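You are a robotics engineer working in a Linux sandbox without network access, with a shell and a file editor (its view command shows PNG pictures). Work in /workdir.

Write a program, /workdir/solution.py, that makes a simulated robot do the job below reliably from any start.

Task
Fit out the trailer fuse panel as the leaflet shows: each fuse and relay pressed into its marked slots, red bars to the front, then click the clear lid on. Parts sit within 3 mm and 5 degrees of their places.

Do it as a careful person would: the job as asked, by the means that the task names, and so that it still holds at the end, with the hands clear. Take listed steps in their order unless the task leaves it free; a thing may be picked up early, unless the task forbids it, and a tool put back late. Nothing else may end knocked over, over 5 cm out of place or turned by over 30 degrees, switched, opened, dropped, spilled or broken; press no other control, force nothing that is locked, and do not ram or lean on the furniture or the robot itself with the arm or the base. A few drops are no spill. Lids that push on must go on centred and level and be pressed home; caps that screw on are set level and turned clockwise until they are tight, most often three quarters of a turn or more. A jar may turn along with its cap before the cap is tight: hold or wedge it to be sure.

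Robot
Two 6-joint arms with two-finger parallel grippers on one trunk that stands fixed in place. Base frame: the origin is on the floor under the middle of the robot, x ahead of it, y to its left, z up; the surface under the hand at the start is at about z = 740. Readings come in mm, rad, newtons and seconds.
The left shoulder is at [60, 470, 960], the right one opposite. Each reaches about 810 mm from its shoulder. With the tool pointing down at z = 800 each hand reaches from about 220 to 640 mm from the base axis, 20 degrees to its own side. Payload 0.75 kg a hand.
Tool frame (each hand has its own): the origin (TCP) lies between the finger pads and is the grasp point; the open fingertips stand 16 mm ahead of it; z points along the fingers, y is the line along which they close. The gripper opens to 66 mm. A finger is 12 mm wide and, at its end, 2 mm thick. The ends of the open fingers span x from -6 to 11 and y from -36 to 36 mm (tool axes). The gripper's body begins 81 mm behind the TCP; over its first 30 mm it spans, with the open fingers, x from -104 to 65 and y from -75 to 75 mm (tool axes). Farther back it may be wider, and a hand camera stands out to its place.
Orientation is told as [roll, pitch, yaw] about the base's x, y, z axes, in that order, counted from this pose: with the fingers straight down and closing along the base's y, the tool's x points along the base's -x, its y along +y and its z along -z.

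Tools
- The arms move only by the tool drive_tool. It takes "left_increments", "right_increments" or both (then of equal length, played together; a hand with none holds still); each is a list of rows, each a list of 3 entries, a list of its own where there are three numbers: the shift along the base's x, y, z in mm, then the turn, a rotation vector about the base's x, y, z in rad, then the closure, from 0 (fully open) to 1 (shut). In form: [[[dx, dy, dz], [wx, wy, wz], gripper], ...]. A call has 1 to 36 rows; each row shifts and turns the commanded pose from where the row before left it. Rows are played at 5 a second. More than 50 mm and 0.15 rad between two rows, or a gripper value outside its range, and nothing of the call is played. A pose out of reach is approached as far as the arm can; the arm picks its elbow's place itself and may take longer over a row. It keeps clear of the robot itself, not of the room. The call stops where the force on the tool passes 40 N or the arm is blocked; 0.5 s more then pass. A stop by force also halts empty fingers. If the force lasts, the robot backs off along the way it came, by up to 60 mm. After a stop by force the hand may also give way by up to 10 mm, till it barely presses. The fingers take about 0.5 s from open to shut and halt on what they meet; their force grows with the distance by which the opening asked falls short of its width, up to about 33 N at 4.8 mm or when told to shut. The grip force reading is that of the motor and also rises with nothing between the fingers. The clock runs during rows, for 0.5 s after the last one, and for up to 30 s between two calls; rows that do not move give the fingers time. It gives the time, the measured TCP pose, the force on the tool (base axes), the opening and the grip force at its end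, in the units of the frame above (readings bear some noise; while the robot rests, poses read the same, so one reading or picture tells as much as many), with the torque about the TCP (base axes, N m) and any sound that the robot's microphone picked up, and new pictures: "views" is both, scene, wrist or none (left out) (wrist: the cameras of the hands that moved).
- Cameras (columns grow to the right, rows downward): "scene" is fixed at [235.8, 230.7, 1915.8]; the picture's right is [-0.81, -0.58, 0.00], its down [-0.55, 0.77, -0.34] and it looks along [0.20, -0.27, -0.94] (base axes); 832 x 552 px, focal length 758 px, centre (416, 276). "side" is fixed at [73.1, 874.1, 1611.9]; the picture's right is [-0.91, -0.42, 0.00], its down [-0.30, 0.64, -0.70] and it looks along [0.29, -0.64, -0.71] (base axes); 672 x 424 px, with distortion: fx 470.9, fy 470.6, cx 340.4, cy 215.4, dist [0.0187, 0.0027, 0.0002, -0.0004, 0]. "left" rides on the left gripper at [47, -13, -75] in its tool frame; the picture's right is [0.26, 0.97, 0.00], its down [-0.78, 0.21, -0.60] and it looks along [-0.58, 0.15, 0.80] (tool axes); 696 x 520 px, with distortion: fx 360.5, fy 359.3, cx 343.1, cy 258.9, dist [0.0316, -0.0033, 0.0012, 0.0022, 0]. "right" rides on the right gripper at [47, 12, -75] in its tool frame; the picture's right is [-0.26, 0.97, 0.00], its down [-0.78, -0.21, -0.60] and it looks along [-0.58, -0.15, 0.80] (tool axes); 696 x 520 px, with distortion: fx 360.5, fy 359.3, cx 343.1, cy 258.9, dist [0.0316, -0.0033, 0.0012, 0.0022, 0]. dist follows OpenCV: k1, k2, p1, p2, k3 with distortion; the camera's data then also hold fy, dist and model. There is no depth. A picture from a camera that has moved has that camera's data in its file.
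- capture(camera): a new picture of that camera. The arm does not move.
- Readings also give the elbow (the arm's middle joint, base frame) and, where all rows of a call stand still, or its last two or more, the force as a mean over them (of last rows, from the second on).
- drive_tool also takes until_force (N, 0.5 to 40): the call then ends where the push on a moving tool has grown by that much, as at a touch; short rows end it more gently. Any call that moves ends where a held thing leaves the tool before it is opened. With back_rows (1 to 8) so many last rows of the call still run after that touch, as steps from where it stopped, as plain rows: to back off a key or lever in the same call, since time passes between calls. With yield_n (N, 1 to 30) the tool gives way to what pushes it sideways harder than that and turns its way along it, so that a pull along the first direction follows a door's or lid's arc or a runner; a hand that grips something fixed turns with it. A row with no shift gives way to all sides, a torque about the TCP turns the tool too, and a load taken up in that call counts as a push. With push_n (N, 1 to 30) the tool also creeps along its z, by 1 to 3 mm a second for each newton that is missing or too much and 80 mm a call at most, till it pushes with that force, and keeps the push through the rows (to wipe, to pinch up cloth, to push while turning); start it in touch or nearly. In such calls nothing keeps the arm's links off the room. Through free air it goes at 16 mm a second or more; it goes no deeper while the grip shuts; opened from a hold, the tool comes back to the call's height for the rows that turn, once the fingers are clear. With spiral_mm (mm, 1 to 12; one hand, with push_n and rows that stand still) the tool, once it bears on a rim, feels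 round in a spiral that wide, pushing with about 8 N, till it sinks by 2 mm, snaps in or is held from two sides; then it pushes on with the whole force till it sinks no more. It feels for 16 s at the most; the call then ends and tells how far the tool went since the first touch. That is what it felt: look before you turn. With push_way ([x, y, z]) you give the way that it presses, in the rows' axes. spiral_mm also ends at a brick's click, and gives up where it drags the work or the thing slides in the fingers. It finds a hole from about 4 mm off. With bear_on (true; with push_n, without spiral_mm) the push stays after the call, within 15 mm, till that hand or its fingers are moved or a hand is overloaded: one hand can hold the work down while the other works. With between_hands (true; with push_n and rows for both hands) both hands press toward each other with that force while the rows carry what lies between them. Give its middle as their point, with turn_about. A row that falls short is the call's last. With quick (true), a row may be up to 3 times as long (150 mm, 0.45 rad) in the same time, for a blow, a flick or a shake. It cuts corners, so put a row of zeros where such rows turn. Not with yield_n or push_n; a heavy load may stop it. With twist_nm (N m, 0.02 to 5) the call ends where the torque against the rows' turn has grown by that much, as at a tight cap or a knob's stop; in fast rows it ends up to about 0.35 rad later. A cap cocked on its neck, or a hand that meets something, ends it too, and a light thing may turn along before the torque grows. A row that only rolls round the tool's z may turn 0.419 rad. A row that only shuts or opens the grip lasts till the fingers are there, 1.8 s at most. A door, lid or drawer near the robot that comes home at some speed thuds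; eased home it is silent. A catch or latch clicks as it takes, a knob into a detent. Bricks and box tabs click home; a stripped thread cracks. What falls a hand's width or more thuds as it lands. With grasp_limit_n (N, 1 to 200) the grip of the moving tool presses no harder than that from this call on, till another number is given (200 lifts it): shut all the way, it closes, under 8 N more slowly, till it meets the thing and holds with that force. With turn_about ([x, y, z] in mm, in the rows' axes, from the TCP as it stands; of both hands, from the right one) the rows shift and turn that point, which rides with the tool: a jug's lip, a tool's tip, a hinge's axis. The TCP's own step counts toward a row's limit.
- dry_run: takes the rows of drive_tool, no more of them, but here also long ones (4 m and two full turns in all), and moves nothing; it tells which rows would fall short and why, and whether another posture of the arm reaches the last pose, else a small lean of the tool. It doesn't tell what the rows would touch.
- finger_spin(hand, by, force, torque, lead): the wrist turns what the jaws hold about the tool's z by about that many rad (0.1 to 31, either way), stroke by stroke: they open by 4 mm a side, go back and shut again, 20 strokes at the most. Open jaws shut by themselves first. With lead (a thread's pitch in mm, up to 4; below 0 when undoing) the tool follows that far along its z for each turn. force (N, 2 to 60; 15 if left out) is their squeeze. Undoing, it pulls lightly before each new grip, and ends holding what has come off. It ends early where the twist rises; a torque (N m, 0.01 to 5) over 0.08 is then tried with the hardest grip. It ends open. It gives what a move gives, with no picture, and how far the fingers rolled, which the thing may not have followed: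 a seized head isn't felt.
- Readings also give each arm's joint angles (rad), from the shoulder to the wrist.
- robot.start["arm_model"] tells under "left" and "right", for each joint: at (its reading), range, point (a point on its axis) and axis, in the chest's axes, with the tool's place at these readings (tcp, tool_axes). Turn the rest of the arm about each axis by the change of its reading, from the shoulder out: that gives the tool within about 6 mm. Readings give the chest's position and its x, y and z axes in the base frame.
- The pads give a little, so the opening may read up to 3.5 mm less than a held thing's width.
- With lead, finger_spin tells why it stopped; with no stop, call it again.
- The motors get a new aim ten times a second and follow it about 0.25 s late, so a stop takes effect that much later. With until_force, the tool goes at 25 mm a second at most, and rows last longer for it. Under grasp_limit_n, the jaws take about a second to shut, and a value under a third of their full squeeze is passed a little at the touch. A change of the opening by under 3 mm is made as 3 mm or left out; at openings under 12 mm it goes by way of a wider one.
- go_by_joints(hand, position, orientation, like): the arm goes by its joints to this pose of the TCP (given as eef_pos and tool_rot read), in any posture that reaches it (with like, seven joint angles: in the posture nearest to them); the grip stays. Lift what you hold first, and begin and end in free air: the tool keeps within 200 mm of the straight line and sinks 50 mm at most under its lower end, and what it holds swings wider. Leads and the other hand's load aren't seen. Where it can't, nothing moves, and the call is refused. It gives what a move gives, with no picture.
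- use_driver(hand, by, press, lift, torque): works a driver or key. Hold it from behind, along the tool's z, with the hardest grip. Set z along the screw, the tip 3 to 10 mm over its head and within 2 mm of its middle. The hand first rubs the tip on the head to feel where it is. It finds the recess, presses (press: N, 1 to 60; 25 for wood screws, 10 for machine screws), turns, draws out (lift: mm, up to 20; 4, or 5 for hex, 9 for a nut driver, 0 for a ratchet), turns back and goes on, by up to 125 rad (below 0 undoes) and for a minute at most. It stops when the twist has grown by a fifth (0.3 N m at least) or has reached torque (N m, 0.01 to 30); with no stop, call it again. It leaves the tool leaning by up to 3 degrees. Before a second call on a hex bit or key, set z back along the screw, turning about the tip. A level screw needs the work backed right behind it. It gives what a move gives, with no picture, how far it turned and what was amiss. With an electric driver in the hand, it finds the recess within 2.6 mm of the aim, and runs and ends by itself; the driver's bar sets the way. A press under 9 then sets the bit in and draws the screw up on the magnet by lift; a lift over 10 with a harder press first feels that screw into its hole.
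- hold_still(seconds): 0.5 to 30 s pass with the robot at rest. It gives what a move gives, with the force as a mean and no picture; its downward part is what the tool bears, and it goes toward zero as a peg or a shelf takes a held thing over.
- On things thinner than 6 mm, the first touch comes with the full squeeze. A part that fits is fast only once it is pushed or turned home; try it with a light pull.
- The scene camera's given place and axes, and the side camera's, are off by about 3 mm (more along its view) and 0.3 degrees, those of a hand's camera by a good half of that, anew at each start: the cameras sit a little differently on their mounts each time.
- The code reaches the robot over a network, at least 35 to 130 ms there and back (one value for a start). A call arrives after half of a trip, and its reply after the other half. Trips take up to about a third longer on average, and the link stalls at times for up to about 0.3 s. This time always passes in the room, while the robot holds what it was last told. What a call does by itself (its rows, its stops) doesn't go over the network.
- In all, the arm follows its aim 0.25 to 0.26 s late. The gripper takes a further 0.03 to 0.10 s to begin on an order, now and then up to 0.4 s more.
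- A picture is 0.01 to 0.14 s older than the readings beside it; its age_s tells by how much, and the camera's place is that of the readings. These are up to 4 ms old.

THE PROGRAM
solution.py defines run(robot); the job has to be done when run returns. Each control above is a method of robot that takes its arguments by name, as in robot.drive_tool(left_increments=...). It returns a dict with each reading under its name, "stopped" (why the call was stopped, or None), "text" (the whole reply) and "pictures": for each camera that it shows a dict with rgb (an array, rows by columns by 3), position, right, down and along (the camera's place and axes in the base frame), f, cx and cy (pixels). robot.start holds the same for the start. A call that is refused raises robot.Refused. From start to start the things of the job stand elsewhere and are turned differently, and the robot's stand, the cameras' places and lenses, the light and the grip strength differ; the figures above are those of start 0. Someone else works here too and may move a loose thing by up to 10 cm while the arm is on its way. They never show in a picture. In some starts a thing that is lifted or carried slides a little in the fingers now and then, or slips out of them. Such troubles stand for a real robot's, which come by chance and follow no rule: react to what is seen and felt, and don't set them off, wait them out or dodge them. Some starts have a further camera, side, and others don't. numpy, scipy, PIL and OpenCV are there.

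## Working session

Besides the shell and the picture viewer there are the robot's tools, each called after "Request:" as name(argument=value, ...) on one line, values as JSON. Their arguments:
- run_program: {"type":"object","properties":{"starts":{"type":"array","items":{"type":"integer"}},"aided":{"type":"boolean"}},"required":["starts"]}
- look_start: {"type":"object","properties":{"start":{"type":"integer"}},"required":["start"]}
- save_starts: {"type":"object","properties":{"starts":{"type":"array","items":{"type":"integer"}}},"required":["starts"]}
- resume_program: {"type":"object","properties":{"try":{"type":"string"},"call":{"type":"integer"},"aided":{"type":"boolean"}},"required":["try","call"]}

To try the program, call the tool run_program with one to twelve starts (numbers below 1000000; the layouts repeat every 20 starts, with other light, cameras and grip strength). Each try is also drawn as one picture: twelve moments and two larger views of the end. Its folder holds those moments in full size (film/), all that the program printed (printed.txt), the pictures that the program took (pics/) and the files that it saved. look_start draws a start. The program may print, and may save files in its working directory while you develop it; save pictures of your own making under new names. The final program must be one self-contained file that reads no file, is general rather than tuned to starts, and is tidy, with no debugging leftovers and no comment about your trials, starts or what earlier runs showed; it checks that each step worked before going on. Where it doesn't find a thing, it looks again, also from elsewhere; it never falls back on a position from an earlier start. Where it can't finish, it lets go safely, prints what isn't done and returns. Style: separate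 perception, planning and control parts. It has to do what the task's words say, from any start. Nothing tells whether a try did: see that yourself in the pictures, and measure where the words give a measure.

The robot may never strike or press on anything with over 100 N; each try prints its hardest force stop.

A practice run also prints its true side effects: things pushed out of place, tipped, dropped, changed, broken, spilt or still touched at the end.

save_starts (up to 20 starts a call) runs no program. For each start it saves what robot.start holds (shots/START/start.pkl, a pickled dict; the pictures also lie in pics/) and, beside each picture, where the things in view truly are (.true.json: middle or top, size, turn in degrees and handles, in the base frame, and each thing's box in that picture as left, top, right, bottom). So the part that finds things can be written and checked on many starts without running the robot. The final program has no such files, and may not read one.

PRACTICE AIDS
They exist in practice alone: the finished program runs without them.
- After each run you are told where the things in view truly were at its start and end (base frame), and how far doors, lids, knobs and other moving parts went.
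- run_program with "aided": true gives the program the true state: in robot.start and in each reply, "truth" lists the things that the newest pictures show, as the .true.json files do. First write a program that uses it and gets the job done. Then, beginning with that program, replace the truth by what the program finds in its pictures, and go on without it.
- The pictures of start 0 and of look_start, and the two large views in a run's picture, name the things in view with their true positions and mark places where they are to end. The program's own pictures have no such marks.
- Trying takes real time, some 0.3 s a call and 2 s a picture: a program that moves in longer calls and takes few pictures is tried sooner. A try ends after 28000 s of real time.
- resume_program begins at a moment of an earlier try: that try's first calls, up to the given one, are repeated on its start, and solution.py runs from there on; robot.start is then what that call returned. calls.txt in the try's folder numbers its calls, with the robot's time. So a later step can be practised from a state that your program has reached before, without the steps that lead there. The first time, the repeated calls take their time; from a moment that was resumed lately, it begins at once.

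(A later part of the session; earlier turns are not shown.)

```bash
cd /workdir; ps -o pid,etime,time,cmd -p 8382,8409,8410; cat dev/t77.py; cat dev/t76.py; cat src/c_vision.py
```

```text
  PID     ELAPSED     TIME CMD
from t76 import *
from multiprocessing import Pool
def one(run):
    out=[]; L=pickle.load(open(f'{run}/log.pkl','rb'))
    states=sorted(int(f[-7:-4]) for f in glob.glob(run+'/state*.pkl'))
    last=None;rep=0
    for c,V,pose in seeks(run):
        st=[s for s in states if s>=c]
        job=restore(run+'/state%03d.pkl'%(st[0] if st else states[-1])); sc=job.scene
        # which part: colour under the pose
        T=[t for e in L if e[0]=='drive_tool' and c-9<=e[1]<=c for t in e[3].get('truth') or [] if t['name'] in('maxi fuse','plug-in relay')]
        if not T: continue
        t=min(T,key=lambda t:length(t['centre']-place(pose,(0,0,6))))
        if length(t['centre']-place(pose,(0,0,6)))>25: continue
        key=tuple(np.round(np.array(t['centre'])/4)); rep=rep+1 if key==last else 0; last=key
        if rep>(3 if run.endswith('t2') else 0): continue
        kind=FUSE if 'fuse' in t['name'] else RELAY
        px=[v.project(np.array(t['centre'])+(0,0,3)) for v in V]
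        part=max([p for p in make_parts() if p.kind is kind],key=lambda p:sum(likeness(v.rgb[max(int(q[1])-14,0):int(q[1])+15,max(int(q[0])-14,0):int(q[0])+15],p.colour).mean() for v,q in zip(V,px)))
        rng=np.random.default_rng(c); sv=sorted(glob.glob(run+'/pics/*scene.png')); res=[]
        ov=sc.overview if st and not any(states[0]<=s<=st[0] and s>c+40 for s in [st[0]]) else None
        t0=time.time()
        for att in (np.eye(4),turn(X,np.pi),*ON_A_SIDE):
            P=rng.choice([turn(Z,y*DEG)@att@shift(z=-12) for y in range(0,360,5)],4000)
            P[:,:3,3]+=np.linspace(*[np.r_[place(pose,(0,0,12))[:2],h] for h in(742,795)],4000)
            s,p=narrow_down(V,part.shape,scattered(P,part.shape.middle,5,rng.choice([.03,.03,.3],(4000,1)),rng),1,rng)
            M=[align(v,part.shape,p,[1.2]*3+[.04]*3,5) for v in V]
            res.append((s,np.mean([m.share for m in M]),length(place(p,(0,0,MID[kind]))-t['centre']),tilt_of(p)/DEG))
        out.append((run[5:],c,part.name[4:],t.get('tilt'),np.array(res),time.time()-t0))
    return out
if __name__=='__main__':
    with Pool(2) as p: R=sum(p.map(one,sorted(glob.glob('runs/035_*')),1),[])
    pickle.dump(R,open('dev/t77.pkl','wb'))
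    for run,c,n,tilt,A,dt in R:
        f=lambda a:'%.2f %.2f e%.0f t%.0f'%tuple(a)
        bad=A[A[:,2]>4]
        print(run[4:],c,n,tilt,'| score:',f(A[A[:,0].argmax()]),'| both:',f(A[(A[:,0]+2*A[:,1]).argmax()]),'| bad:',f(bad[(bad[:,0]+2*bad[:,1]).argmax()]) if len(bad) else '')
    print(np.mean([r[-1] for r in R]))
from rv import *
import re
def seeks(run):
    """yields call, [Views], found pose, overview picture base"""
    L=pickle.load(open(f'{run}/log.pkl','rb'))
    pics=sorted(f[:-4] for f in glob.glob(f'{run}/pics/*.png') if re.search('_(left|right).png',f) and '/000_' not in f)
    calls=[e[1] for e in L if e[0]=='drive_tool' and e[2].get('views')=='wrist']; pic=dict(zip(calls,pics))
    G={}
    for e in L:
        if e[0]=='view' and e[2].startswith('seek'): G.setdefault(e[1],[]).append(e)
    for c,es in G.items():
        cs=[k for k in calls if k<=c][-len(es):]; V=[]
        for k,e in zip(cs,es):
            v=View(load(pic[k]),e[3])
            for o in e[4]: v.cover(FINGER,e[3]@o)
            V.append(v)
        yield c,V,es[0][5][0]
if __name__=='__main__':
    run='runs/035_start2'; job=restore(run+'/state187.pkl'); sc=job.scene; part=[p for p in sc.parts if '40' in p.name][0]
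    ims=[]
    for c,V,pose in seeks(run):
        if c in(182,197):
            rng=np.random.default_rng(1)
            P=np.array([shift(335,-98,754)@turn(Z,y*DEG)@a@shift(z=-4.45) for y in range(0,360,3) for a in ON_A_SIDE[2:]]*20)
            s,p=narrow_down(V+[sc.overview],part.shape,scattered(P,part.shape.middle,2,.1,rng),1,rng)
            A=[Appraiser(v,part.shape,p[:3,3]) for v in V+[sc.overview]]
            print(c,s,p[:3,3],tilt_of(p)/DEG,np.round([a.scores(np.array([p,pose]),.5) for a in A],2).tolist())
            ims+=[draw(v,[(part.shape,p)],400,'auto',pad=60) for v in V]+[draw(sc.overview,[(part.shape,p)],400,'auto',pad=20)]
    show(ims,4)
# ======================================================================================================================
# Perception: matching shapes to pictures
# ======================================================================================================================
class View:
    """A picture, its camera's pose, and the pixels that the hand does not cover."""

    def __init__(self, picture, pose=None):
        self.rgb = np.asarray(picture["rgb"]).astype(np.float32)
        self.focal = np.array([picture["f"], picture.get("fy", picture["f"])], float)
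        self.centre = np.array([picture["cx"], picture["cy"]], float)
        self.lens = np.array(picture.get("dist", np.zeros(5)), float)
        if pose is None:
            axes = np.array([picture["right"], picture["down"], picture["along"]], float).T
            pose = frame(Rotation.from_matrix(axes).as_matrix(), picture["position"])
        self.pose = pose
        self.size = np.array(self.rgb.shape[1::-1])
        self.free = np.ones(self.rgb.shape[:2], np.uint8)
        self.riders = []
        smooth = cv2.GaussianBlur(self.rgb, (0, 0), 0.6)
        self.slopes = [cv2.Scharr(smooth, cv2.CV_32F, 1 - k, k, scale=1 / 32) for k in (0, 1)]
        self.grain = 2 + 4 * np.median(np.abs(self.slopes[0][::4, ::4]))

    @cached_property
    def edge_maps(self):
        """For each of twelve directions, how clearly an edge that runs that way passes near each pixel."""
        xx, xy, yy = ((self.slopes[i] * self.slopes[j]).sum(axis=2) for i, j in ((0, 0), (0, 1), (1, 1)))
        maps = []
        for angle in np.arange(12) * np.pi / 12:
            power = (xx * np.sin(angle) ** 2 - xy * np.sin(2 * angle) + yy * np.cos(angle) ** 2).clip(0)
            clarity = (power / (xx + yy + 1e-6)) ** 8 * power / (power + self.grain ** 2)
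            maps.append(cv2.GaussianBlur(cv2.dilate(clarity.astype(np.float32), np.ones((3, 3))), (0, 0), 1))
        maps = np.array(maps)
        maps -= maps.mean(axis=0)
        maps[:, (0, -1)], maps[:, :, (0, -1)] = 0, 0
        return maps

    def look_up(self, maps, index, pixels):
        pixels = np.round(pixels).clip(0, self.size - 1).astype(int)
        return maps[index, pixels[..., 1], pixels[..., 0]]

    def project(self, points):
        local = place(invert(self.pose), points)
        x, y = (local[..., k] / np.maximum(local[..., 2], 1.0) for k in (0, 1))
        k1, k2, p1, p2 = self.lens[:4]
        r2 = np.minimum(x * x + y * y, 4.0)
        gain = 1 + r2 * (k1 + r2 * k2)
        return np.stack([x * gain + 2 * p1 * x * y + p2 * (r2 + 2 * x * x),
                         y * gain + 2 * p2 * x * y + p1 * (r2 + 2 * y * y)], axis=-1) * self.focal + self.centre

    def on_level(self, pixel, height):
        """Where a pixel's ray meets a level plane."""
        matrix = np.array([[self.focal[0], 0, self.centre[0]], [0, self.focal[1], self.centre[1]], [0, 0, 1]])
        ray = self.pose[:3, :3] @ np.r_[cv2.undistortPoints(np.array([[pixel]], float), matrix, self.lens)[0, 0], 1]
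        return self.pose[:3, 3] + ray * (height - self.pose[2, 3]) / min(ray[2], -0.05)

    def scale_at(self, point):
        """Pixels per mm."""
        return self.focal[0] / max(place(invert(self.pose), point)[2], 30.0)

    def cover(self, solid, pose):
        """Takes note of a body that rides with the camera and hides what is behind it."""
        self.riders.append((solid, invert(self.pose) @ pose))
        outline = cv2.convexHull(self.project(place(pose, solid.corners)).clip(-9000, 9000).astype(np.int32))
        cv2.fillConvexPoly(self.free, outline, 0)

    def shows(self, points, others=()):
        """Whether points are in the picture and hidden neither by the hand nor by the other (shape, pose) pairs."""
        pixels = self.project(points)
        shown = ((pixels > 3) & (pixels < self.size - 4)).all(axis=-1) & (place(invert(self.pose), points)[:, 2] > 20)
        bodies = [(solid, self.pose @ offset) for solid, offset in self.riders]
        for solid, pose in bodies + [(solid, pose) for shape, pose in others for solid in shape.solids]:
            back = invert(pose)
            shown[shown] = ~solid.hides(place(back, points[shown]), place(back, self.pose[:3, 3]))
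        return shown


def direction_index(steps):
    """Which of a view's edge maps holds the edges that run along these steps."""
    return np.round(np.arctan2(steps[..., 1], steps[..., 0]) * 12 / np.pi).astype(int) % 12


def sample(image, pixels):
    grid = pixels.reshape(len(pixels), -1, 2).astype(np.float32)
    return cv2.remap(image, grid, None, cv2.INTER_LINEAR, borderMode=cv2.BORDER_REPLICATE).reshape(*pixels.shape[:-1], -1)


def sketch(view, things, origin, size, zoom):
    """Paints (shape, pose) pairs, the first undermost, as the camera would see them. Gives RGB and coverage."""
    canvas = np.zeros((2 * size[1], 2 * size[0], 4), np.uint8)

    def paint(points, colour):
        pixels = ((view.project(points) - origin + 0.5) * 2 * zoom - 0.5).clip(-9000, 9000)
        cv2.fillConvexPoly(canvas, cv2.convexHull((pixels * 16).astype(np.int32)), (*map(float, colour), 255), shift=4)

    for shape, pose in things:
        eye = place(invert(pose), view.pose[:3, 3])
        for solid in shape.solids:
            for plane, member in zip(solid.planes, solid.on_plane):
                if plane[:3] @ eye + plane[3] > 0:
                    paint(place(pose, solid.corners[member]), solid.colour * (0.72 + 0.28 * max(pose[2, :3] @ plane[:3], 0)))
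            for loop, colour in solid.marks:
                if eye[2] > loop[0, 2]:
                    paint(place(pose, loop), colour)
    small = cv2.resize(canvas.astype(np.float32), tuple(size), interpolation=cv2.INTER_AREA)
    return small[..., :3], (small[..., 3] > 254).astype(np.float32)


def colour_features(rgb):
    red, green, blue = np.moveaxis(np.sqrt(rgb + 8) * 16, -1, 0)
    return np.dstack([red - green, (red + green) / 2 - blue, (red + green + blue) / 8]).astype(np.float32)


def correlate(image, free, template, mask):
    """Normalised correlation over the pixels that both masks allow, lessened where these are few."""
    def slide(a, b):
        return cv2.matchTemplate(a, b, cv2.TM_CCORR)

    image = (image - image.mean(axis=(0, 1))) * free[..., None]
    template = (template - template[mask > 0].mean(axis=0)) * mask[..., None]
    count = np.maximum(slide(free, mask), 1)
    image_sum = np.dstack([slide(np.ascontiguousarray(image[..., k]), mask) for k in range(3)])
    template_sum = np.dstack([slide(free, np.ascontiguousarray(template[..., k])) for k in range(3)])
    product = slide(image, template) - (image_sum * template_sum).sum(axis=2) / count
    image_spread = slide((image ** 2).sum(axis=2), mask) - (image_sum ** 2).sum(axis=2) / count
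    template_spread = slide(free, (template ** 2).sum(axis=2)) - (template_sum ** 2).sum(axis=2) / count
    floor = 20 * mask.sum()
    score = product / np.sqrt(np.maximum(image_spread, floor) * np.maximum(template_spread, floor))
    return score * np.minimum(count / (0.3 * mask.sum()), 1)


def search(view, things, poses, radius, detail):
    """Slides each pose over its level, up to radius, and gives the best (score, pose).

    things are (shape, offset from the pose); detail is the number of pixels per mm to match with.
    """
    start = poses[0][:3, 3]
    scale = view.scale_at(start)
    zoom = 1 / max(1, round(scale / detail))
    corners = np.vstack([place(offset, solid.corners) for shape, offset in things for solid in shape.solids])
    reach = int(np.ceil(radius * scale * zoom)) + 1
    cell = round(1 / zoom)
    crop = view.size // cell
    image, free = (cv2.resize(a[:crop[1] * cell, :crop[0] * cell], tuple(crop), interpolation=cv2.INTER_AREA)
                   for a in (view.rgb, view.free.astype(np.float32)))
    pad = ((2 * reach,) * 2,) * 2
    image = np.pad(colour_features(image), (*pad, (0, 0)), mode="edge")
    free = np.pad((free > 0.99).astype(np.float32), pad)
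    best = (0.0, poses[0])
    for pose in poses:
        pixels = view.project(place(pose, corners)) * zoom
        low = np.floor(pixels.min(axis=0)).clip(-reach, crop + reach).astype(int)
        high = np.ceil(pixels.max(axis=0)).clip(-reach, crop + reach).astype(int)
        if (high - low).min() < 5:
            continue
        template, mask = sketch(view, [(shape, pose @ offset) for shape, offset in things], low * cell, high - low, zoom)
        if mask.sum() < 20:
            continue
        window = np.s_[low[1] + reach:high[1] + 3 * reach, low[0] + reach:high[0] + 3 * reach]
        scores = correlate(image[window], free[window], colour_features(template), mask)
        _, score, _, peak = cv2.minMaxLoc(scores)
        if score > best[0]:
            pivot = view.on_level((low + high) / 2 * cell, pose[2, 3])
            moved = view.on_level(((low + high) / 2 + peak - reach) * cell, pose[2, 3])
            best = (score, shift(*(moved - pivot)) @ pose)
    return best


@dataclass
class Match:
    pose: np.ndarray
    information: np.ndarray  # what the picture alone tells of the pose, as an inverse covariance
    share: float  # of the edge points in view that lie on an edge of the picture
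    end_share: float  # the same for the edges that fix its place along its x
    count: int
    merit: float  # how well it agrees with both the picture and the guess


def edge_evidence(view, shape, pose, reach, others):
    """Per edge point in view: how it moves across its edge with the pose, and offsets and strengths of edges near it."""
    points = place(pose, shape.points)
    seen = shape.visible(place(invert(pose), view.pose[:3, 3]))
    seen[seen] = view.shows(points[seen], others)
    if seen.sum() < 6:
        return None
    local, contrast = shape.points[seen], shape.contrast[seen]
    pixels = view.project(points[seen])
    along = unit(view.project(place(pose, local + 0.3 * shape.along[seen])) - pixels)
    across = along[:, ::-1] * (1, -1)
    steps = np.array([0.05] * 3 + [0.001] * 3)
    motion = np.stack([((view.project(place(pose @ from_vector(step), local)) - pixels) * across).sum(axis=1)
                       for step in np.diag(steps)], axis=1) / steps

    offsets = np.arange(-reach - 0.5, reach + 0.51, 0.5)
    grid = (pixels[:, None, None] + offsets[None, :, None, None] * across[:, None, None]
            + np.array([-1.5, 0, 1.5])[None, None, :, None] * along[:, None, None])
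    slope_x, slope_y = (sample(slope, grid).mean(axis=2) for slope in view.slopes)
    step = slope_x * across[:, None, :1] + slope_y * across[:, None, 1:]
    magnitude = np.linalg.norm(step, axis=2) + 1e-6
    straightness = magnitude ** 2 / ((slope_x ** 2 + slope_y ** 2).sum(axis=2) + 1e-6)
    expected = np.einsum("nsc,nc->ns", step, contrast).clip(0)
    strength = np.where(contrast.any(axis=1)[:, None], expected, magnitude)
    before, middle, after = strength[:, :-2], strength[:, 1:-1], strength[:, 2:]
    purity = (straightness * (strength / magnitude) ** 2)[:, 1:-1]
    weight = ((middle >= before) & (middle > after)) * purity * middle ** 2 / (middle ** 2 + view.grain ** 2)
    position = offsets[1:-1] + 0.25 * (before - after) / np.minimum(before - 2 * middle + after, -1e-6)
    strongest = np.argsort(-weight, axis=1)[:, :2 + int(reach // 3)]
    weight = np.take_along_axis(weight, strongest, axis=1)
    return motion, np.take_along_axis(position, strongest, axis=1).clip(-99, 99), weight, pixels


def align(view, shape, guess, spread, reach=8, others=(), start=None):
    """Fits a pose to the picture's edges; spread is the guess's covariance, in the shape's own axes."""
    prior = np.linalg.inv(spread if np.ndim(spread) == 2 else np.diag(np.square(spread)))
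    pose = guess if start is None else start
    random = np.random.default_rng(0)
    for reach, starts in ((reach, 80), (min(reach, 4), 30), (2, 1)):
        evidence = edge_evidence(view, shape, pose, reach, others)
        if evidence is None:
            return Match(guess, np.zeros((6, 6)), 0.0, 0.0, 0, -np.inf)
        motion, position, weight, _ = evidence
        departure = to_vector(invert(guess) @ pose)
        scatter = np.linalg.inv(prior + motion.T @ motion / len(motion) / (0.35 * reach) ** 2)
        steps = random.standard_normal((starts, 6)) @ np.linalg.cholesky(scatter).T
        steps[0] = 0
        trust = 4 / np.sqrt(len(motion))
        for width in np.geomspace(max(0.3 * reach, 0.7), 0.6, 10):
            gaps = position - (steps @ motion.T)[..., None]
            fits = weight * np.exp(-0.5 * (gaps / width) ** 2)
            gap = np.take_along_axis(gaps, fits.argmax(axis=2)[..., None], axis=2)[..., 0]
            fit = fits.max(axis=2)
            pull = fit * trust / width ** 2
            information = (pull[:, None, :] * motion.T) @ motion + prior
            gradient = (pull * gap) @ motion - (departure + steps) @ prior
            steps = steps + np.linalg.solve(information, gradient[..., None])[..., 0]
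        total = departure + steps
        merits = fit.sum(axis=1) * trust - 0.5 * ((total @ prior) * total).sum(axis=1)
        best = merits.argmax()
        pose = pose @ from_vector(steps[best])
    good = (np.abs(gap[best]) < 0.9) & (fit[best] > 0.12)
    end_share = np.average(good, weights=unit(motion[:, :2])[:, 0] ** 2 + 1e-6)
    return Match(pose, information[best] - prior, good.mean(), end_share, good.sum(), merits[best])


def scan(view, shape, guess, steps, others=()):
    """Scores poses by the edges under the shape's. They are the guess shifted and turned by steps, in its own axes."""
    seen = shape.visible(place(invert(guess), view.pose[:3, 3]))
    seen[seen] = view.shows(place(guess, shape.points[seen]), others)
    chosen = np.flatnonzero(seen)[::1 + seen.sum() // 120]
    rotations = guess[:3, :3] @ Rotation.from_rotvec(steps[:, 3:]).as_matrix()
    pixels, ahead = (view.project(points[chosen] @ rotations.transpose(0, 2, 1) + place(guess, steps[:, None, :3]))
                     for points in (shape.points, shape.points + shape.along))
    return view.look_up(view.edge_maps, direction_index(ahead - pixels), pixels).sum(axis=1) / max(len(chosen), 1)


def find(view, shape, guess, spread, others=(), axes=np.eye(3)):
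    """The best match round a guess whose errors along and about the given axes have this spread.

    A picture tells little of how far off a thin thing is, so that is taken mostly from the guess.
    """
    axes = np.kron(np.eye(2), axes)
    covariance = axes.T @ np.diag(np.square(spread)) @ axes
    ray = np.r_[unit(place(invert(guess), view.pose[:3, 3]) - shape.middle), 0, 0, 0]
    wider = covariance + np.outer(ray, ray) * (22 / np.ptp(shape.points, axis=0).min()) ** 2
    steps = np.random.default_rng(0).uniform(-2.4, 2.4, (6000, 6)) * spread @ axes
    scores = scan(view, shape, guess, steps, others)
    metric = np.repeat([1, np.linalg.norm(shape.points, axis=1).mean()], 3) * view.scale_at(guess[:3, 3])
    matches = [align(view, shape, guess, wider, 8, others)]
    for _ in range(4):
        step = steps[scores.argmax()]
        scores[np.linalg.norm((steps - step) * metric, axis=1) < 12] = -1
        matches.append(align(view, shape, guess, wider, 6, others, guess @ from_vector(step)))
    match = max(matches, key=lambda match: match.merit)
    match.pose = guess @ from_vector(covariance @ np.linalg.solve(wider, to_vector(invert(guess) @ match.pose)))
    return match


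def likeness(rgb, colour):
    """How nearly pixels have a colour, in more or less light: from 0 to 1."""
    wanted = np.log(np.float32(colour) + 10)
    error = np.log(rgb + 10) - wanted
    light = error.mean(axis=-1)
    hue = np.square(error - light[..., None]).sum(axis=-1)
    return np.exp(-hue / (0.17 + 0.8 * wanted.std()) ** 2 - ((light + 0.15) / 0.7) ** 2)


def scattered(poses, pivot, shifts, turns, random):
    """The poses, each shifted, and turned about a point given in its own frame, at random."""
    moved = poses.copy()
    moved[:, :3, :3] = Rotation.from_rotvec(random.normal(size=(len(poses), 3)) * turns).as_matrix() @ poses[:, :3, :3]
    moved[:, :3, 3] += (poses - moved)[:, :3, :3] @ pivot + random.normal(size=(len(poses), 3)) * shifts
    return moved


class Appraiser:
    """Scores poses of any attitude, all near one place, by the edges and colours that a view has under a shape."""

    SIGHT_LINES = unit(np.random.default_rng(0).normal(size=(300, 3)))

    def __init__(self, view, shape, near):
        self.view, self.shape, self.scale = view, shape, view.scale_at(near)
        self.chosen = np.s_[::1 + len(shape.points) // 260]
        eyes = shape.middle + length(view.pose[:3, 3] - near) * self.SIGHT_LINES
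        self.visible = np.array([shape.visible(eye)[self.chosen] for eye in eyes])
        palette, self.colour_index = np.unique(shape.colours[self.chosen], axis=0, return_inverse=True)
        self.colour_maps = np.array([likeness(view.rgb, colour) for colour in palette]) * view.free

    def scores(self, poses, blur):
        """blur is how far, in mm, an edge may lie from where a pose has it."""
        width = blur * self.scale
        maps = np.array([cv2.GaussianBlur(edges, (0, 0), width) for edges in self.view.edge_maps * self.view.free])
        maps *= np.hypot(1, width / 1.4)
        return np.concatenate([self.score_batch(poses[first:first + 4000], maps) for first in range(0, len(poses), 4000)])

    def score_batch(self, poses, edge_maps):
        view, shape = self.view, self.shape
        eyes = np.einsum("nij,ni->nj", poses[:, :3, :3], view.pose[:3, 3] - poses[:, :3, 3]) - shape.middle
        seen = self.visible[(eyes @ self.SIGHT_LINES.T).argmax(axis=1)]
        pose_index, point_index = np.nonzero(seen)
        pixels, ahead, inner = (view.project((points[self.chosen] @ poses[:, :3, :3].transpose(0, 2, 1) + poses[:, None, :3, 3])[seen])
                                for points in (shape.points, shape.points + shape.along, shape.inner))
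        edge = view.look_up(edge_maps, direction_index(ahead - pixels), pixels)
        colour = view.look_up(self.colour_maps, self.colour_index[point_index], inner)
        return np.bincount(pose_index, edge * (0.4 + colour) + 0.25 * colour, len(poses)) / np.maximum(seen.sum(axis=1), 1)


def narrow_down(views, shape, poses, coarseness, random):
    """Keeps the poses that agree best with all views, and scatters them less and less. Gives the best (score, pose)."""
    appraisers = [Appraiser(view, shape, poses[:, :3, 3].mean(axis=0)) for view in views]
    corners = np.vstack([solid.corners for solid in shape.solids])
    radius = np.linalg.norm(shape.points - shape.middle, axis=1).mean()
    for blur, kept in zip(coarseness * np.array([3, 2.4, 1.8, 1.3, 1, 0.7, 0.5]), (300, 200, 120, 80, 40, 20, 10)):
        in_table = TABLE_HEIGHT - 2 - blur - (poses[:, 2, :3] @ corners.T + poses[:, 2, 3:]).min(axis=1)
        scores = np.mean([appraiser.scores(poses, blur) for appraiser in appraisers], axis=0) - 0.05 * in_table.clip(0)
        best = poses[np.argsort(-scores)[:kept]]
        offspring = scattered(np.repeat(best, 4000 // kept, axis=0), shape.middle, 0.8 * blur, 1.3 * blur / radius, random)
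        poses = np.vstack([*yawed(best, range(0, 360, 90)), offspring])
    return scores.max(), best[0]
```

```bash
cd /workdir; cat src/d_calibration.py src/f_scene.py
```

```text
# ======================================================================================================================
# Perception: where the hands and the panel truly are
# ======================================================================================================================
class Calibration:
    """A Kalman filter for the panel's place and, per hand, the errors of its joint readings and of its camera's mount."""

    PANEL_ERRORS = [5, 5, 1.5, 0.03]
    HAND_ERRORS = [0.015, 0.007, 0.007, 0.05, 0.02, 0.035] + [1.2, 1.2, 2.0, 0.004, 0.004, 0.004]
    UNEXPLAINED = np.diag(np.square([0.2, 0.2, 0.2, 0.0015, 0.0015, 0.0015]))
    BLOCKS = {"left": slice(4, 16), "right": slice(16, 28)}

    def __init__(self, start):
        self.first_panel = None
        self.given_mounts = {side: invert(read_pose(start, side)) @ View(start["pictures"][side]).pose for side in SIDES}
        self.state = np.zeros(28)
        self.covariance = np.diag(np.square(self.PANEL_ERRORS + 2 * self.HAND_ERRORS))

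    @property
    def pose(self):
        """The panel's."""
        return shift(*self.state[:3]) @ self.first_panel @ turn(Z, self.state[3])

    def mount(self, side):
        return self.given_mounts[side] @ from_vector(self.state[self.BLOCKS[side]][6:])

    def tool(self, side, joints):
        return forward(SHOULDERS[side], joints + self.state[self.BLOCKS[side]][:6])[0]

    def joints_for(self, side, pose):
        """The joint readings at which the tool truly has this pose."""
        return inverse(SHOULDERS[side], pose) - self.state[self.BLOCKS[side]][:6]

    def panel_from_camera(self, side, joints):
        """The panel's pose in a camera's frame, and how that changes with the state."""
        state, poses = self.state, []
        for step in np.vstack([np.zeros(28), 1e-5 * np.eye(28)]):
            self.state = state + step
            poses.append(invert(self.tool(side, joints) @ self.mount(side)) @ self.pose)
        self.state = state
        return poses[0], np.array([to_vector(invert(poses[0]) @ pose) for pose in poses[1:]]).T / 1e-5

    def observe(self, side, joints, view, others=()):
        """Matches the panel in a hand's view, and learns from it if the match is good."""
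        panel = self.pose
        _, slope = self.panel_from_camera(side, joints)
        spread = slope @ self.covariance @ slope.T + self.UNEXPLAINED
        doubt = np.sqrt(np.diag(spread)[:2].sum())
        start = panel
        if doubt > 2.5:
            yaws = np.arange(-6, 7, 3) * DEG
            _, start = search(view, [(PANEL, np.eye(4))], [panel @ turn(Z, yaw) for yaw in yaws], 8 + 2.5 * doubt, 0.7)
        reach = int(np.clip(4 + 3 * doubt * view.scale_at(panel[:3, 3]), 5, 14))
        match = align(view, PANEL, panel, spread, reach, others, start)
        if match.count < 25 or match.share < 0.6:
            return None
        seen, before = invert(view.pose) @ match.pose, self.state
        for _ in range(3):
            expected, slope = self.panel_from_camera(side, joints)
            spread = slope @ self.covariance @ slope.T + self.UNEXPLAINED
            gain = self.covariance @ slope.T @ np.linalg.inv(spread)
            self.state = before + gain @ (to_vector(invert(expected) @ seen) + slope @ (self.state - before))
        remaining = np.linalg.inv(np.linalg.inv(spread) + match.information)
        self.covariance = self.covariance - gain @ (spread - remaining) @ gain.T
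        view.pose = self.pose @ invert(seen)
        return match


# ======================================================================================================================
# Perception: what stands where
# ======================================================================================================================
LEAST_SHARE = 0.55  # of a part's edges that a picture must show


class Trouble(Exception):
    """A step did not work."""


def hunt(view, things, poses, radius, count=1):
    """Searches widely, then closely. Gives the best few (score, pose) that lie apart, the best first."""
    reach = np.arange(-(radius // 170), radius // 170 + 1) * 170
    rough = [search(view, things, [shift(dx, dy) @ pose for pose in poses], min(radius, 125), 0.22)
             for dx in reach for dy in reach if np.hypot(dx, dy) < radius + 60]
    found = []
    for _, pose in sorted(rough, key=lambda entry: -entry[0])[:2 + 3 * count]:
        for near, turns in ((20, range(-9, 10, 3)), (5, (-2, -1, 0, 1, 2))):
            score, pose = search(view, things, yawed(pose, turns), near, 0.5)
        found.append((score, pose))
    apart = []
    for score, pose in sorted(found, key=lambda entry: -entry[0]):
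        if all(length((pose - other)[:2, 3]) > 55 for _, other in apart):
            apart.append((score, pose))
    return apart[:count]


def on_table(shape, width, depth):
    return [(ground(width, depth, TABLE), np.eye(4)), (shape, np.eye(4))]


def find_panel(view):
    """Its pose, or None."""
    facing_robot = shift(450, 0, TABLE_HEIGHT + PANEL_HEIGHT) @ turn(Z, -90 * DEG)
    things = [(ground(230, 160, TABLE), shift(0, 8, -PANEL_HEIGHT)), (PANEL, np.eye(4))]
    score, pose = hunt(view, things, yawed(facing_robot, range(-45, 46, 15)), 340)[0]
    print('   panel score', score)  # dbg
    return pose if score > 0.5 else None


def find_leaflet(view, panel):
    """Its pose; if it isn't seen, it is taken to stand close behind the panel."""
    behind = panel @ shift(0, 130, -PANEL_HEIGHT)
    things = [(ground(490, 100, TABLE), shift(y=20)), (SHEET, SHEET_POSE)]
    score, pose = hunt(view, things, yawed(behind, range(-30, 31, 6)), 160)[0]
    return pose if score > 0.35 else behind


def find_lid(view, lid, panel):
    """Its pose on the table, or None."""
    things = on_table(lid.shape, 184, 112)
    top = [(ground(150, 80, SMOKE), shift(z=40.7)), (Shape(lid.shape.solids[2:]), np.eye(4))]

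    def merit(score, pose):
        return score + search(view, top, [pose], 5, 0.5)[0] + align(view, lid.shape, pose, [3, 3, 1, 0.002, 0.002, 0.02], 3).share

    if lid.offset is not None:
        score, pose = search(view, things, yawed(lid.pose, (-2, 0, 2)), 8, 0.5)
        if merit(score, pose) > 1.55:
            return pose
    choices = hunt(view, things, yawed(panel @ shift(z=-PANEL_HEIGHT), range(-90, 90, 15)), 340, 6)
    best, pose = max(((merit(*choice), choice[1]) for choice in choices), key=lambda choice: choice[0])
    print('   lid merit', best)  # dbg
    return pose if best > 1.5 else None


def colour_at(view, pose, points):
    return np.log(np.median(sample(view.rgb, view.project(place(pose, points))[None])[0], axis=0) + 10)


def sort_out(view, block, parts):
    """Tells which of the parts stands in which pocket of a block. Gives how badly that fits, and their poses in its frame."""
    kind, top = parts[0].kind, parts[0].hull[0].corners.max(axis=0)
    wood = colour_at(view, block, [(x, y, BLOCK_HEIGHT) for x in (-23, 23) for y in range(-80, 81, 10)])
    face = np.array([(x, y, 1) for x in np.linspace(-0.8, 0.8, 9) for y in (-0.4, 0, 0.4)]) * top
    costs, poses = np.zeros((len(parts), len(parts))), {}
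    for (i, part), (j, y) in itertools.product(enumerate(parts), enumerate(kind.pockets)):
        pocket = block @ shift(0, y, BLOCK_HEIGHT)
        turns = range(0, 360, 90) if kind is RELAY else (0,)
        score, pose = search(view, [(ground(50, 42, WOOD), np.eye(4)), (part.shape, np.eye(4))], yawed(pocket, turns), 3, 1)
        error = colour_at(view, pose, face) - wood - np.log((part.colour + 10) / (np.array(WOOD) + 10))
        costs[i, j] = length(error - 0.5 * error.mean()) + 1 - score
        poses[i, j] = shift(0, y, BLOCK_HEIGHT) @ frame((invert(block) @ pose)[:3, :3])
    chosen = list(zip(*linear_sum_assignment(costs)))
    return np.mean([costs[pair] for pair in chosen]), [poses[pair] for pair in chosen]


def find_block(view, panel, parts):
    """The pose of the block that holds all these parts, and their poses in its frame; or None and no poses."""
    colour = np.mean([part.colour for part in parts], axis=0)
    stand_in = Shape([Solid(parts[0].hull[0].corners, colour)], 50)
    things = on_table(BLOCK, 96, 226) + [(stand_in, shift(0, y, BLOCK_HEIGHT)) for y in parts[0].kind.pockets]
    choices = []
    for score, pose in hunt(view, things, yawed(panel @ shift(z=-PANEL_HEIGHT), range(-90, 90, 12)), 400, 3):
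        misfit, pockets = sort_out(view, pose, parts)
        choices.append((score - 0.5 * misfit, pose, pockets))
    merit, pose, pockets = max(choices, key=lambda choice: choice[0])
    print('   block merit', merit)  # dbg
    return (pose, pockets) if merit > 0 else (None, [])


def follow_block(view, block, parts):
    """The pose of a block that may have been moved, with these parts still in it."""
    things = on_table(BLOCK, 96, 226) + [(part.shape, part.offset) for part in parts]
    score, pose = search(view, things, yawed(block.pose, (-4, -2, 0, 2, 4)), 12, 0.5)
    other_score, other_pose = hunt(view, things, yawed(block.pose, range(-84, 85, 12)), 125)[0]
    print('   follow', block.name, round(score, 2), round(other_score, 2), to_vector(invert(block.pose) @ other_pose) * D6)  # dbg
    return other_pose if other_score > score + 0.05 else pose


def traces(before, after, part):
    """Pixels, round where a part was lost, at which something of its colour has appeared; the clearest first."""
    old, new = (cv2.blur(view.rgb, (3, 3)) for view in (before, after))
    change = np.log((new + 20) / (old + 20))
    change = np.linalg.norm(change - np.median(change, axis=(0, 1)), axis=2)
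    own, table, wood = (likeness(new, colour) for colour in (part.colour, TABLE, WOOD))
    clarity = cv2.GaussianBlur(np.clip(change / 0.2 - 0.4, 0, 1) * own ** 2 / (own + table + wood + 1e-6), (0, 0), 6)
    below = np.r_[part.pose[:2, 3], TABLE_HEIGHT]
    clarity *= np.exp(-(np.linalg.norm(np.indices(after.size).T - after.project(below), axis=2) / after.scale_at(below) / 330) ** 4)
    pixels = []
    while len(pixels) < 3 and clarity.max() > 0.03:
        pixels.append(cv2.minMaxLoc(clarity)[3])
        cv2.circle(clarity, pixels[-1], 22, 0, -1)
    return pixels


def shows_red_bar(view, relay):
    """Whether a relay's top is redder at the bar than along its other three sides."""
    bar = relay.shape.solids[-1].marks[0][0].mean(axis=0) + np.outer((-5, 0, 5), X)
    redness = [red - max(green, blue) for red, green, blue in (colour_at(view, pose, bar) for pose in yawed(relay.pose, range(0, 360, 90)))]
    return redness[0] > max(redness[1:]) + 0.2


def room_in(area):
    """For each cell of the table's map, the distance to the nearest one outside an area."""
    return 5 * cv2.distanceTransform(area.astype(np.uint8), cv2.DIST_L2, 5)


class Scene:
    """What the robot knows of the things on the table."""

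    def __init__(self, calibration):
        self.calibration = calibration
        self.parts = make_parts()
        self.lid = self.parts[-1]
        self.panel = Thing("the panel", PANEL, PANEL_HULL, calibration)
        self.leaflet = Thing("the leaflet", None, LEAFLET_HULL)
        self.blocks = {kind: Thing(f"the {name} block", BLOCK, BLOCK.solids) for kind, name in ((RELAY, "relay"), (FUSE, "fuse"))}
        self.overview = None  # the scene camera's latest view
        self.orderly_view = None  # its latest with no part lost
        self.anchor = None  # the panel's pose as that camera has it
        self.random = np.random.default_rng(0)

    def things(self, without=None):
        everything = [self.panel, self.leaflet, *self.blocks.values(), *self.parts]
        return [thing for thing in everything if thing.offset is not None and thing is not without]

    def missing(self):
        return [thing for thing in (self.panel, *self.blocks.values(), self.lid) if thing.offset is None]

    def screens(self, without=None):
        """The (shape, pose) pairs that may hide something from a hand's camera."""
        return [(thing.shape, thing.pose) for thing in self.things(without) if thing is not self.leaflet]

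    def survey(self, picture):
        """Brings the things' places up to date from the scene camera's picture."""
        view = self.overview = View(picture)
        if not any(part.lost for part in self.parts):
            self.orderly_view = view
        if self.panel.offset is None:
            self.find_missing(view)
            self.anchor = self.calibration.first_panel
            return
        if self.anchor is not None:
            view.pose = self.panel.pose @ invert(self.anchor) @ view.pose
        self.leaflet.offset = find_leaflet(view, self.panel.pose)
        for block in self.blocks.values():
            if block.offset is not None:
                block.offset = follow_block(view, block, [part for part in self.parts if part.carrier is block])
        if self.lid.offset is not None and self.lid.carrier is None and not self.lid.lost:
            pose = find_lid(view, self.lid, self.panel.pose)
            self.lid.offset = self.lid.offset if pose is None else pose
        self.find_missing(view)

    def find_missing(self, view):
        """Looks in a wide view for what has not been found yet."""
        if self.panel.offset is None:
            self.calibration.first_panel = find_panel(view)
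            if self.calibration.first_panel is None:
                return
            self.panel.offset = np.eye(4)
            self.leaflet.offset = find_leaflet(view, self.panel.pose)
        for kind, block in self.blocks.items():
            if block.offset is None:
                parts = [part for part in self.parts if part.kind is kind]
                block.offset, pockets = find_block(view, self.panel.pose, parts)
                for part, pocket in zip(parts, pockets):
                    part.carrier, part.offset = block, pocket
        if self.lid.offset is None:
            self.lid.offset = find_lid(view, self.lid, self.panel.pose)

    def hiding_places(self, part):
        """Clouds of poses among which to seek a lost part, the likeliest first."""
        view, middle, count = self.overview, part.shape.middle, 24000
        if part.kind is LID:
            for pose in (part.pose, find_lid(view, part, self.panel.pose)):
                if pose is not None:
                    fallen = np.repeat([raised(pose, TABLE_HEIGHT + 18 - pose[2, 3])], count, axis=0)
                    yield scattered(fallen, middle, (22, 22, 12), (0.15, 0.15, 0.2), self.random)
            return
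        attitudes = [turn(Z, yaw * DEG) @ attitude @ shift(z=-12)
                     for yaw in range(0, 360, 5) for attitude in (np.eye(4), turn(X, np.pi), *ON_A_SIDE)]
        for pixel in [*traces(self.orderly_view, view, part), view.project(place(part.pose, middle))]:
            poses = self.random.choice(attitudes, count)
            poses[:, :3, 3] += np.linspace(*(view.on_level(pixel, TABLE_HEIGHT + height) for height in (2, 55)), count)
            yield scattered(poses, middle, 5, self.random.choice([0.03, 0.03, 0.3], (count, 1)), self.random)

    def recognise(self, views, part, poses):
        """Seeks a lost part near these poses, in views from several sides."""
        score, pose = narrow_down([*views, self.overview], part.shape, poses, 2 if part.kind is LID else 1, self.random)
        print('   recognise', round(score, 2), pose[:3, 3], round(tilt_of(pose) / DEG))  # dbg
        for view in views: snap(view, [(part.shape, pose)], 'seek%d' % views.index(view))  # dbg
        taken = part.kind is not LID and any(length(place(other.pose, other.shape.middle) - place(pose, part.shape.middle)) < 10
                                             for other in self.parts if other.kind is part.kind and other is not part)
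        if score > 0.35 and not taken:
            on_panel = PANEL_HULL[-1].distance(place(invert(self.panel.pose), pose[:3, 3])) < 3
            part.rest_on(self.panel if on_panel else None, pose)
            part.lost = False

    def table_map(self):
        """A grid of points on the table round the panel, and whether the scene camera sees bare table at each."""
        steps = np.arange(-600, 601, 5)
        grid = np.dstack([*np.meshgrid(*(steps + centre for centre in self.panel.pose[:2, 3])), np.full((len(steps),) * 2, TABLE_HEIGHT)])
        pixels = self.overview.project(grid)
        tones = np.log(sample(cv2.blur(self.overview.rgb, (3, 3)), pixels) + 10)
        beside_panel = tones[np.abs(np.abs(steps) - 230) < 120][:, np.abs(steps) < 60]
        change = tones - np.median(beside_panel, axis=(0, 1))
        brightness = change.mean(axis=2)
        bare = (np.linalg.norm(change - brightness[..., None], axis=2) < 0.09) & (brightness > -0.45)
        return grid, bare & ((pixels > 0) & (pixels < self.overview.size)).all(axis=2)

    def bare_spots(self, radius):
        """Spots with that much bare table round them."""
        grid, bare = self.table_map()
        return grid[::2, ::2][room_in(bare)[::2, ::2] > radius]

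    def doubtful_spots(self):
        """Spots near which the scene camera shows neither bare table nor a thing of the job."""
        grid, known = self.table_map()
        known |= grid[..., 0] < np.percentile(grid[known][:, 0], 1) + 10
        for thing in self.things():
            back = invert(thing.pose)
            for solid in thing.hull:
                known[~known] = solid.hides(place(back, grid[~known] - Z), place(back, self.overview.pose[:3, 3]))
        return grid[::2, ::2][room_in(room_in(~known) < 6)[::2, ::2] < 18]

    def see_panel(self, arm, view):
        before = self.panel.pose  # dbg
        match = self.calibration.observe(arm.side, arm.joints, view, self.screens(self.panel))
        print('   panel', match and (round(match.share, 2), match.count, to_vector(invert(before) @ match.pose) * D6))  # dbg
        snap(view, [(PANEL, self.panel.pose)], 'panel')  # dbg
        return match is not None

    def locate(self, view, part, doubt):
        """Measures where a resting part is in a hand's view; doubt is how far off its known place may well be."""
        guess, size = part.pose, length(part.hull[0].corners[0, :2])
        tilt = 0.008 if tilt_of(guess) < 2 * DEG else 0.03
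        spread = [doubt, doubt, 0.8 if part.carrier is not None else 1.5, tilt, tilt, 0.015 + 0.1 * doubt / size]
        screens = [screen for screen in self.screens(part) if doubt < 3 or screen[0] is BLOCK]
        match = find(view, part.shape, guess, spread, screens, guess[:3, :3])
        print('   locate', round(match.share, 2), match.count, round(match.end_share, 2), to_vector(invert(guess) @ match.pose) * D6)  # dbg
        snap(view, [(part.shape, match.pose)], 'locate', guess)  # dbg
        if match.share < LEAST_SHARE or (part.kind is LID and doubt > 3 and match.end_share < 0.48):
            raise Trouble(f"{part.name} is not where it was")
        if part.carrier in self.blocks.values():
            part.carrier.offset = shift(*(match.pose - guess)[:2, 3]) @ part.carrier.pose
        part.rest_on(part.carrier, match.pose)

    def identify(self, view, part):
        """Locates a part before it is taken, and makes sure that it is the right one, the right way round."""
        guess = part.pose
        self.locate(view, part, 7)
        if part.carrier in self.blocks.values() and length((part.pose - guess)[:2, 3]) > 7 + 3 * len(part.failed_grasps):
            raise Trouble(f"{part.carrier.name} has been moved")
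        if part.kind is RELAY and tilt_of(part.pose) < 20 * DEG and not shows_red_bar(view, part):
            raise Trouble(f"the red bar of {part.name} is not where it was")

    def measure_hold(self, view, part, as_taken):
        """Measures how a part sits in the hand, given its pose in the camera's frame when it was taken. Gives how far it has sunk.

        It can slide and turn only in the plane of the pads, and mostly slides up or down.
        """
        guess = view.pose @ as_taken
        across = unit(np.cross(part.carrier.pose[:3, 1], Z))
        axes = np.array([across, np.cross(Z, across), Z]) @ guess[:3, :3]
        for pitch, allowance in ((0.02, 0), (0.1, 0.1)):
            match = find(view, part.shape, guess, [2.5, 1.5, 6, 0.007, pitch, 0.007], self.screens(part), axes)
            print('   hold', round(match.share, 2), match.count, to_vector(invert(guess) @ match.pose) * D6)  # dbg
            snap(view, [(part.shape, match.pose)], 'hold', guess)  # dbg
            if match.share >= LEAST_SHARE - allowance:
                part.rest_on(part.carrier, match.pose)
                return guess[2, 3] - match.pose[2, 3]
        raise Trouble(f"{part.name} has moved in the fingers")
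```

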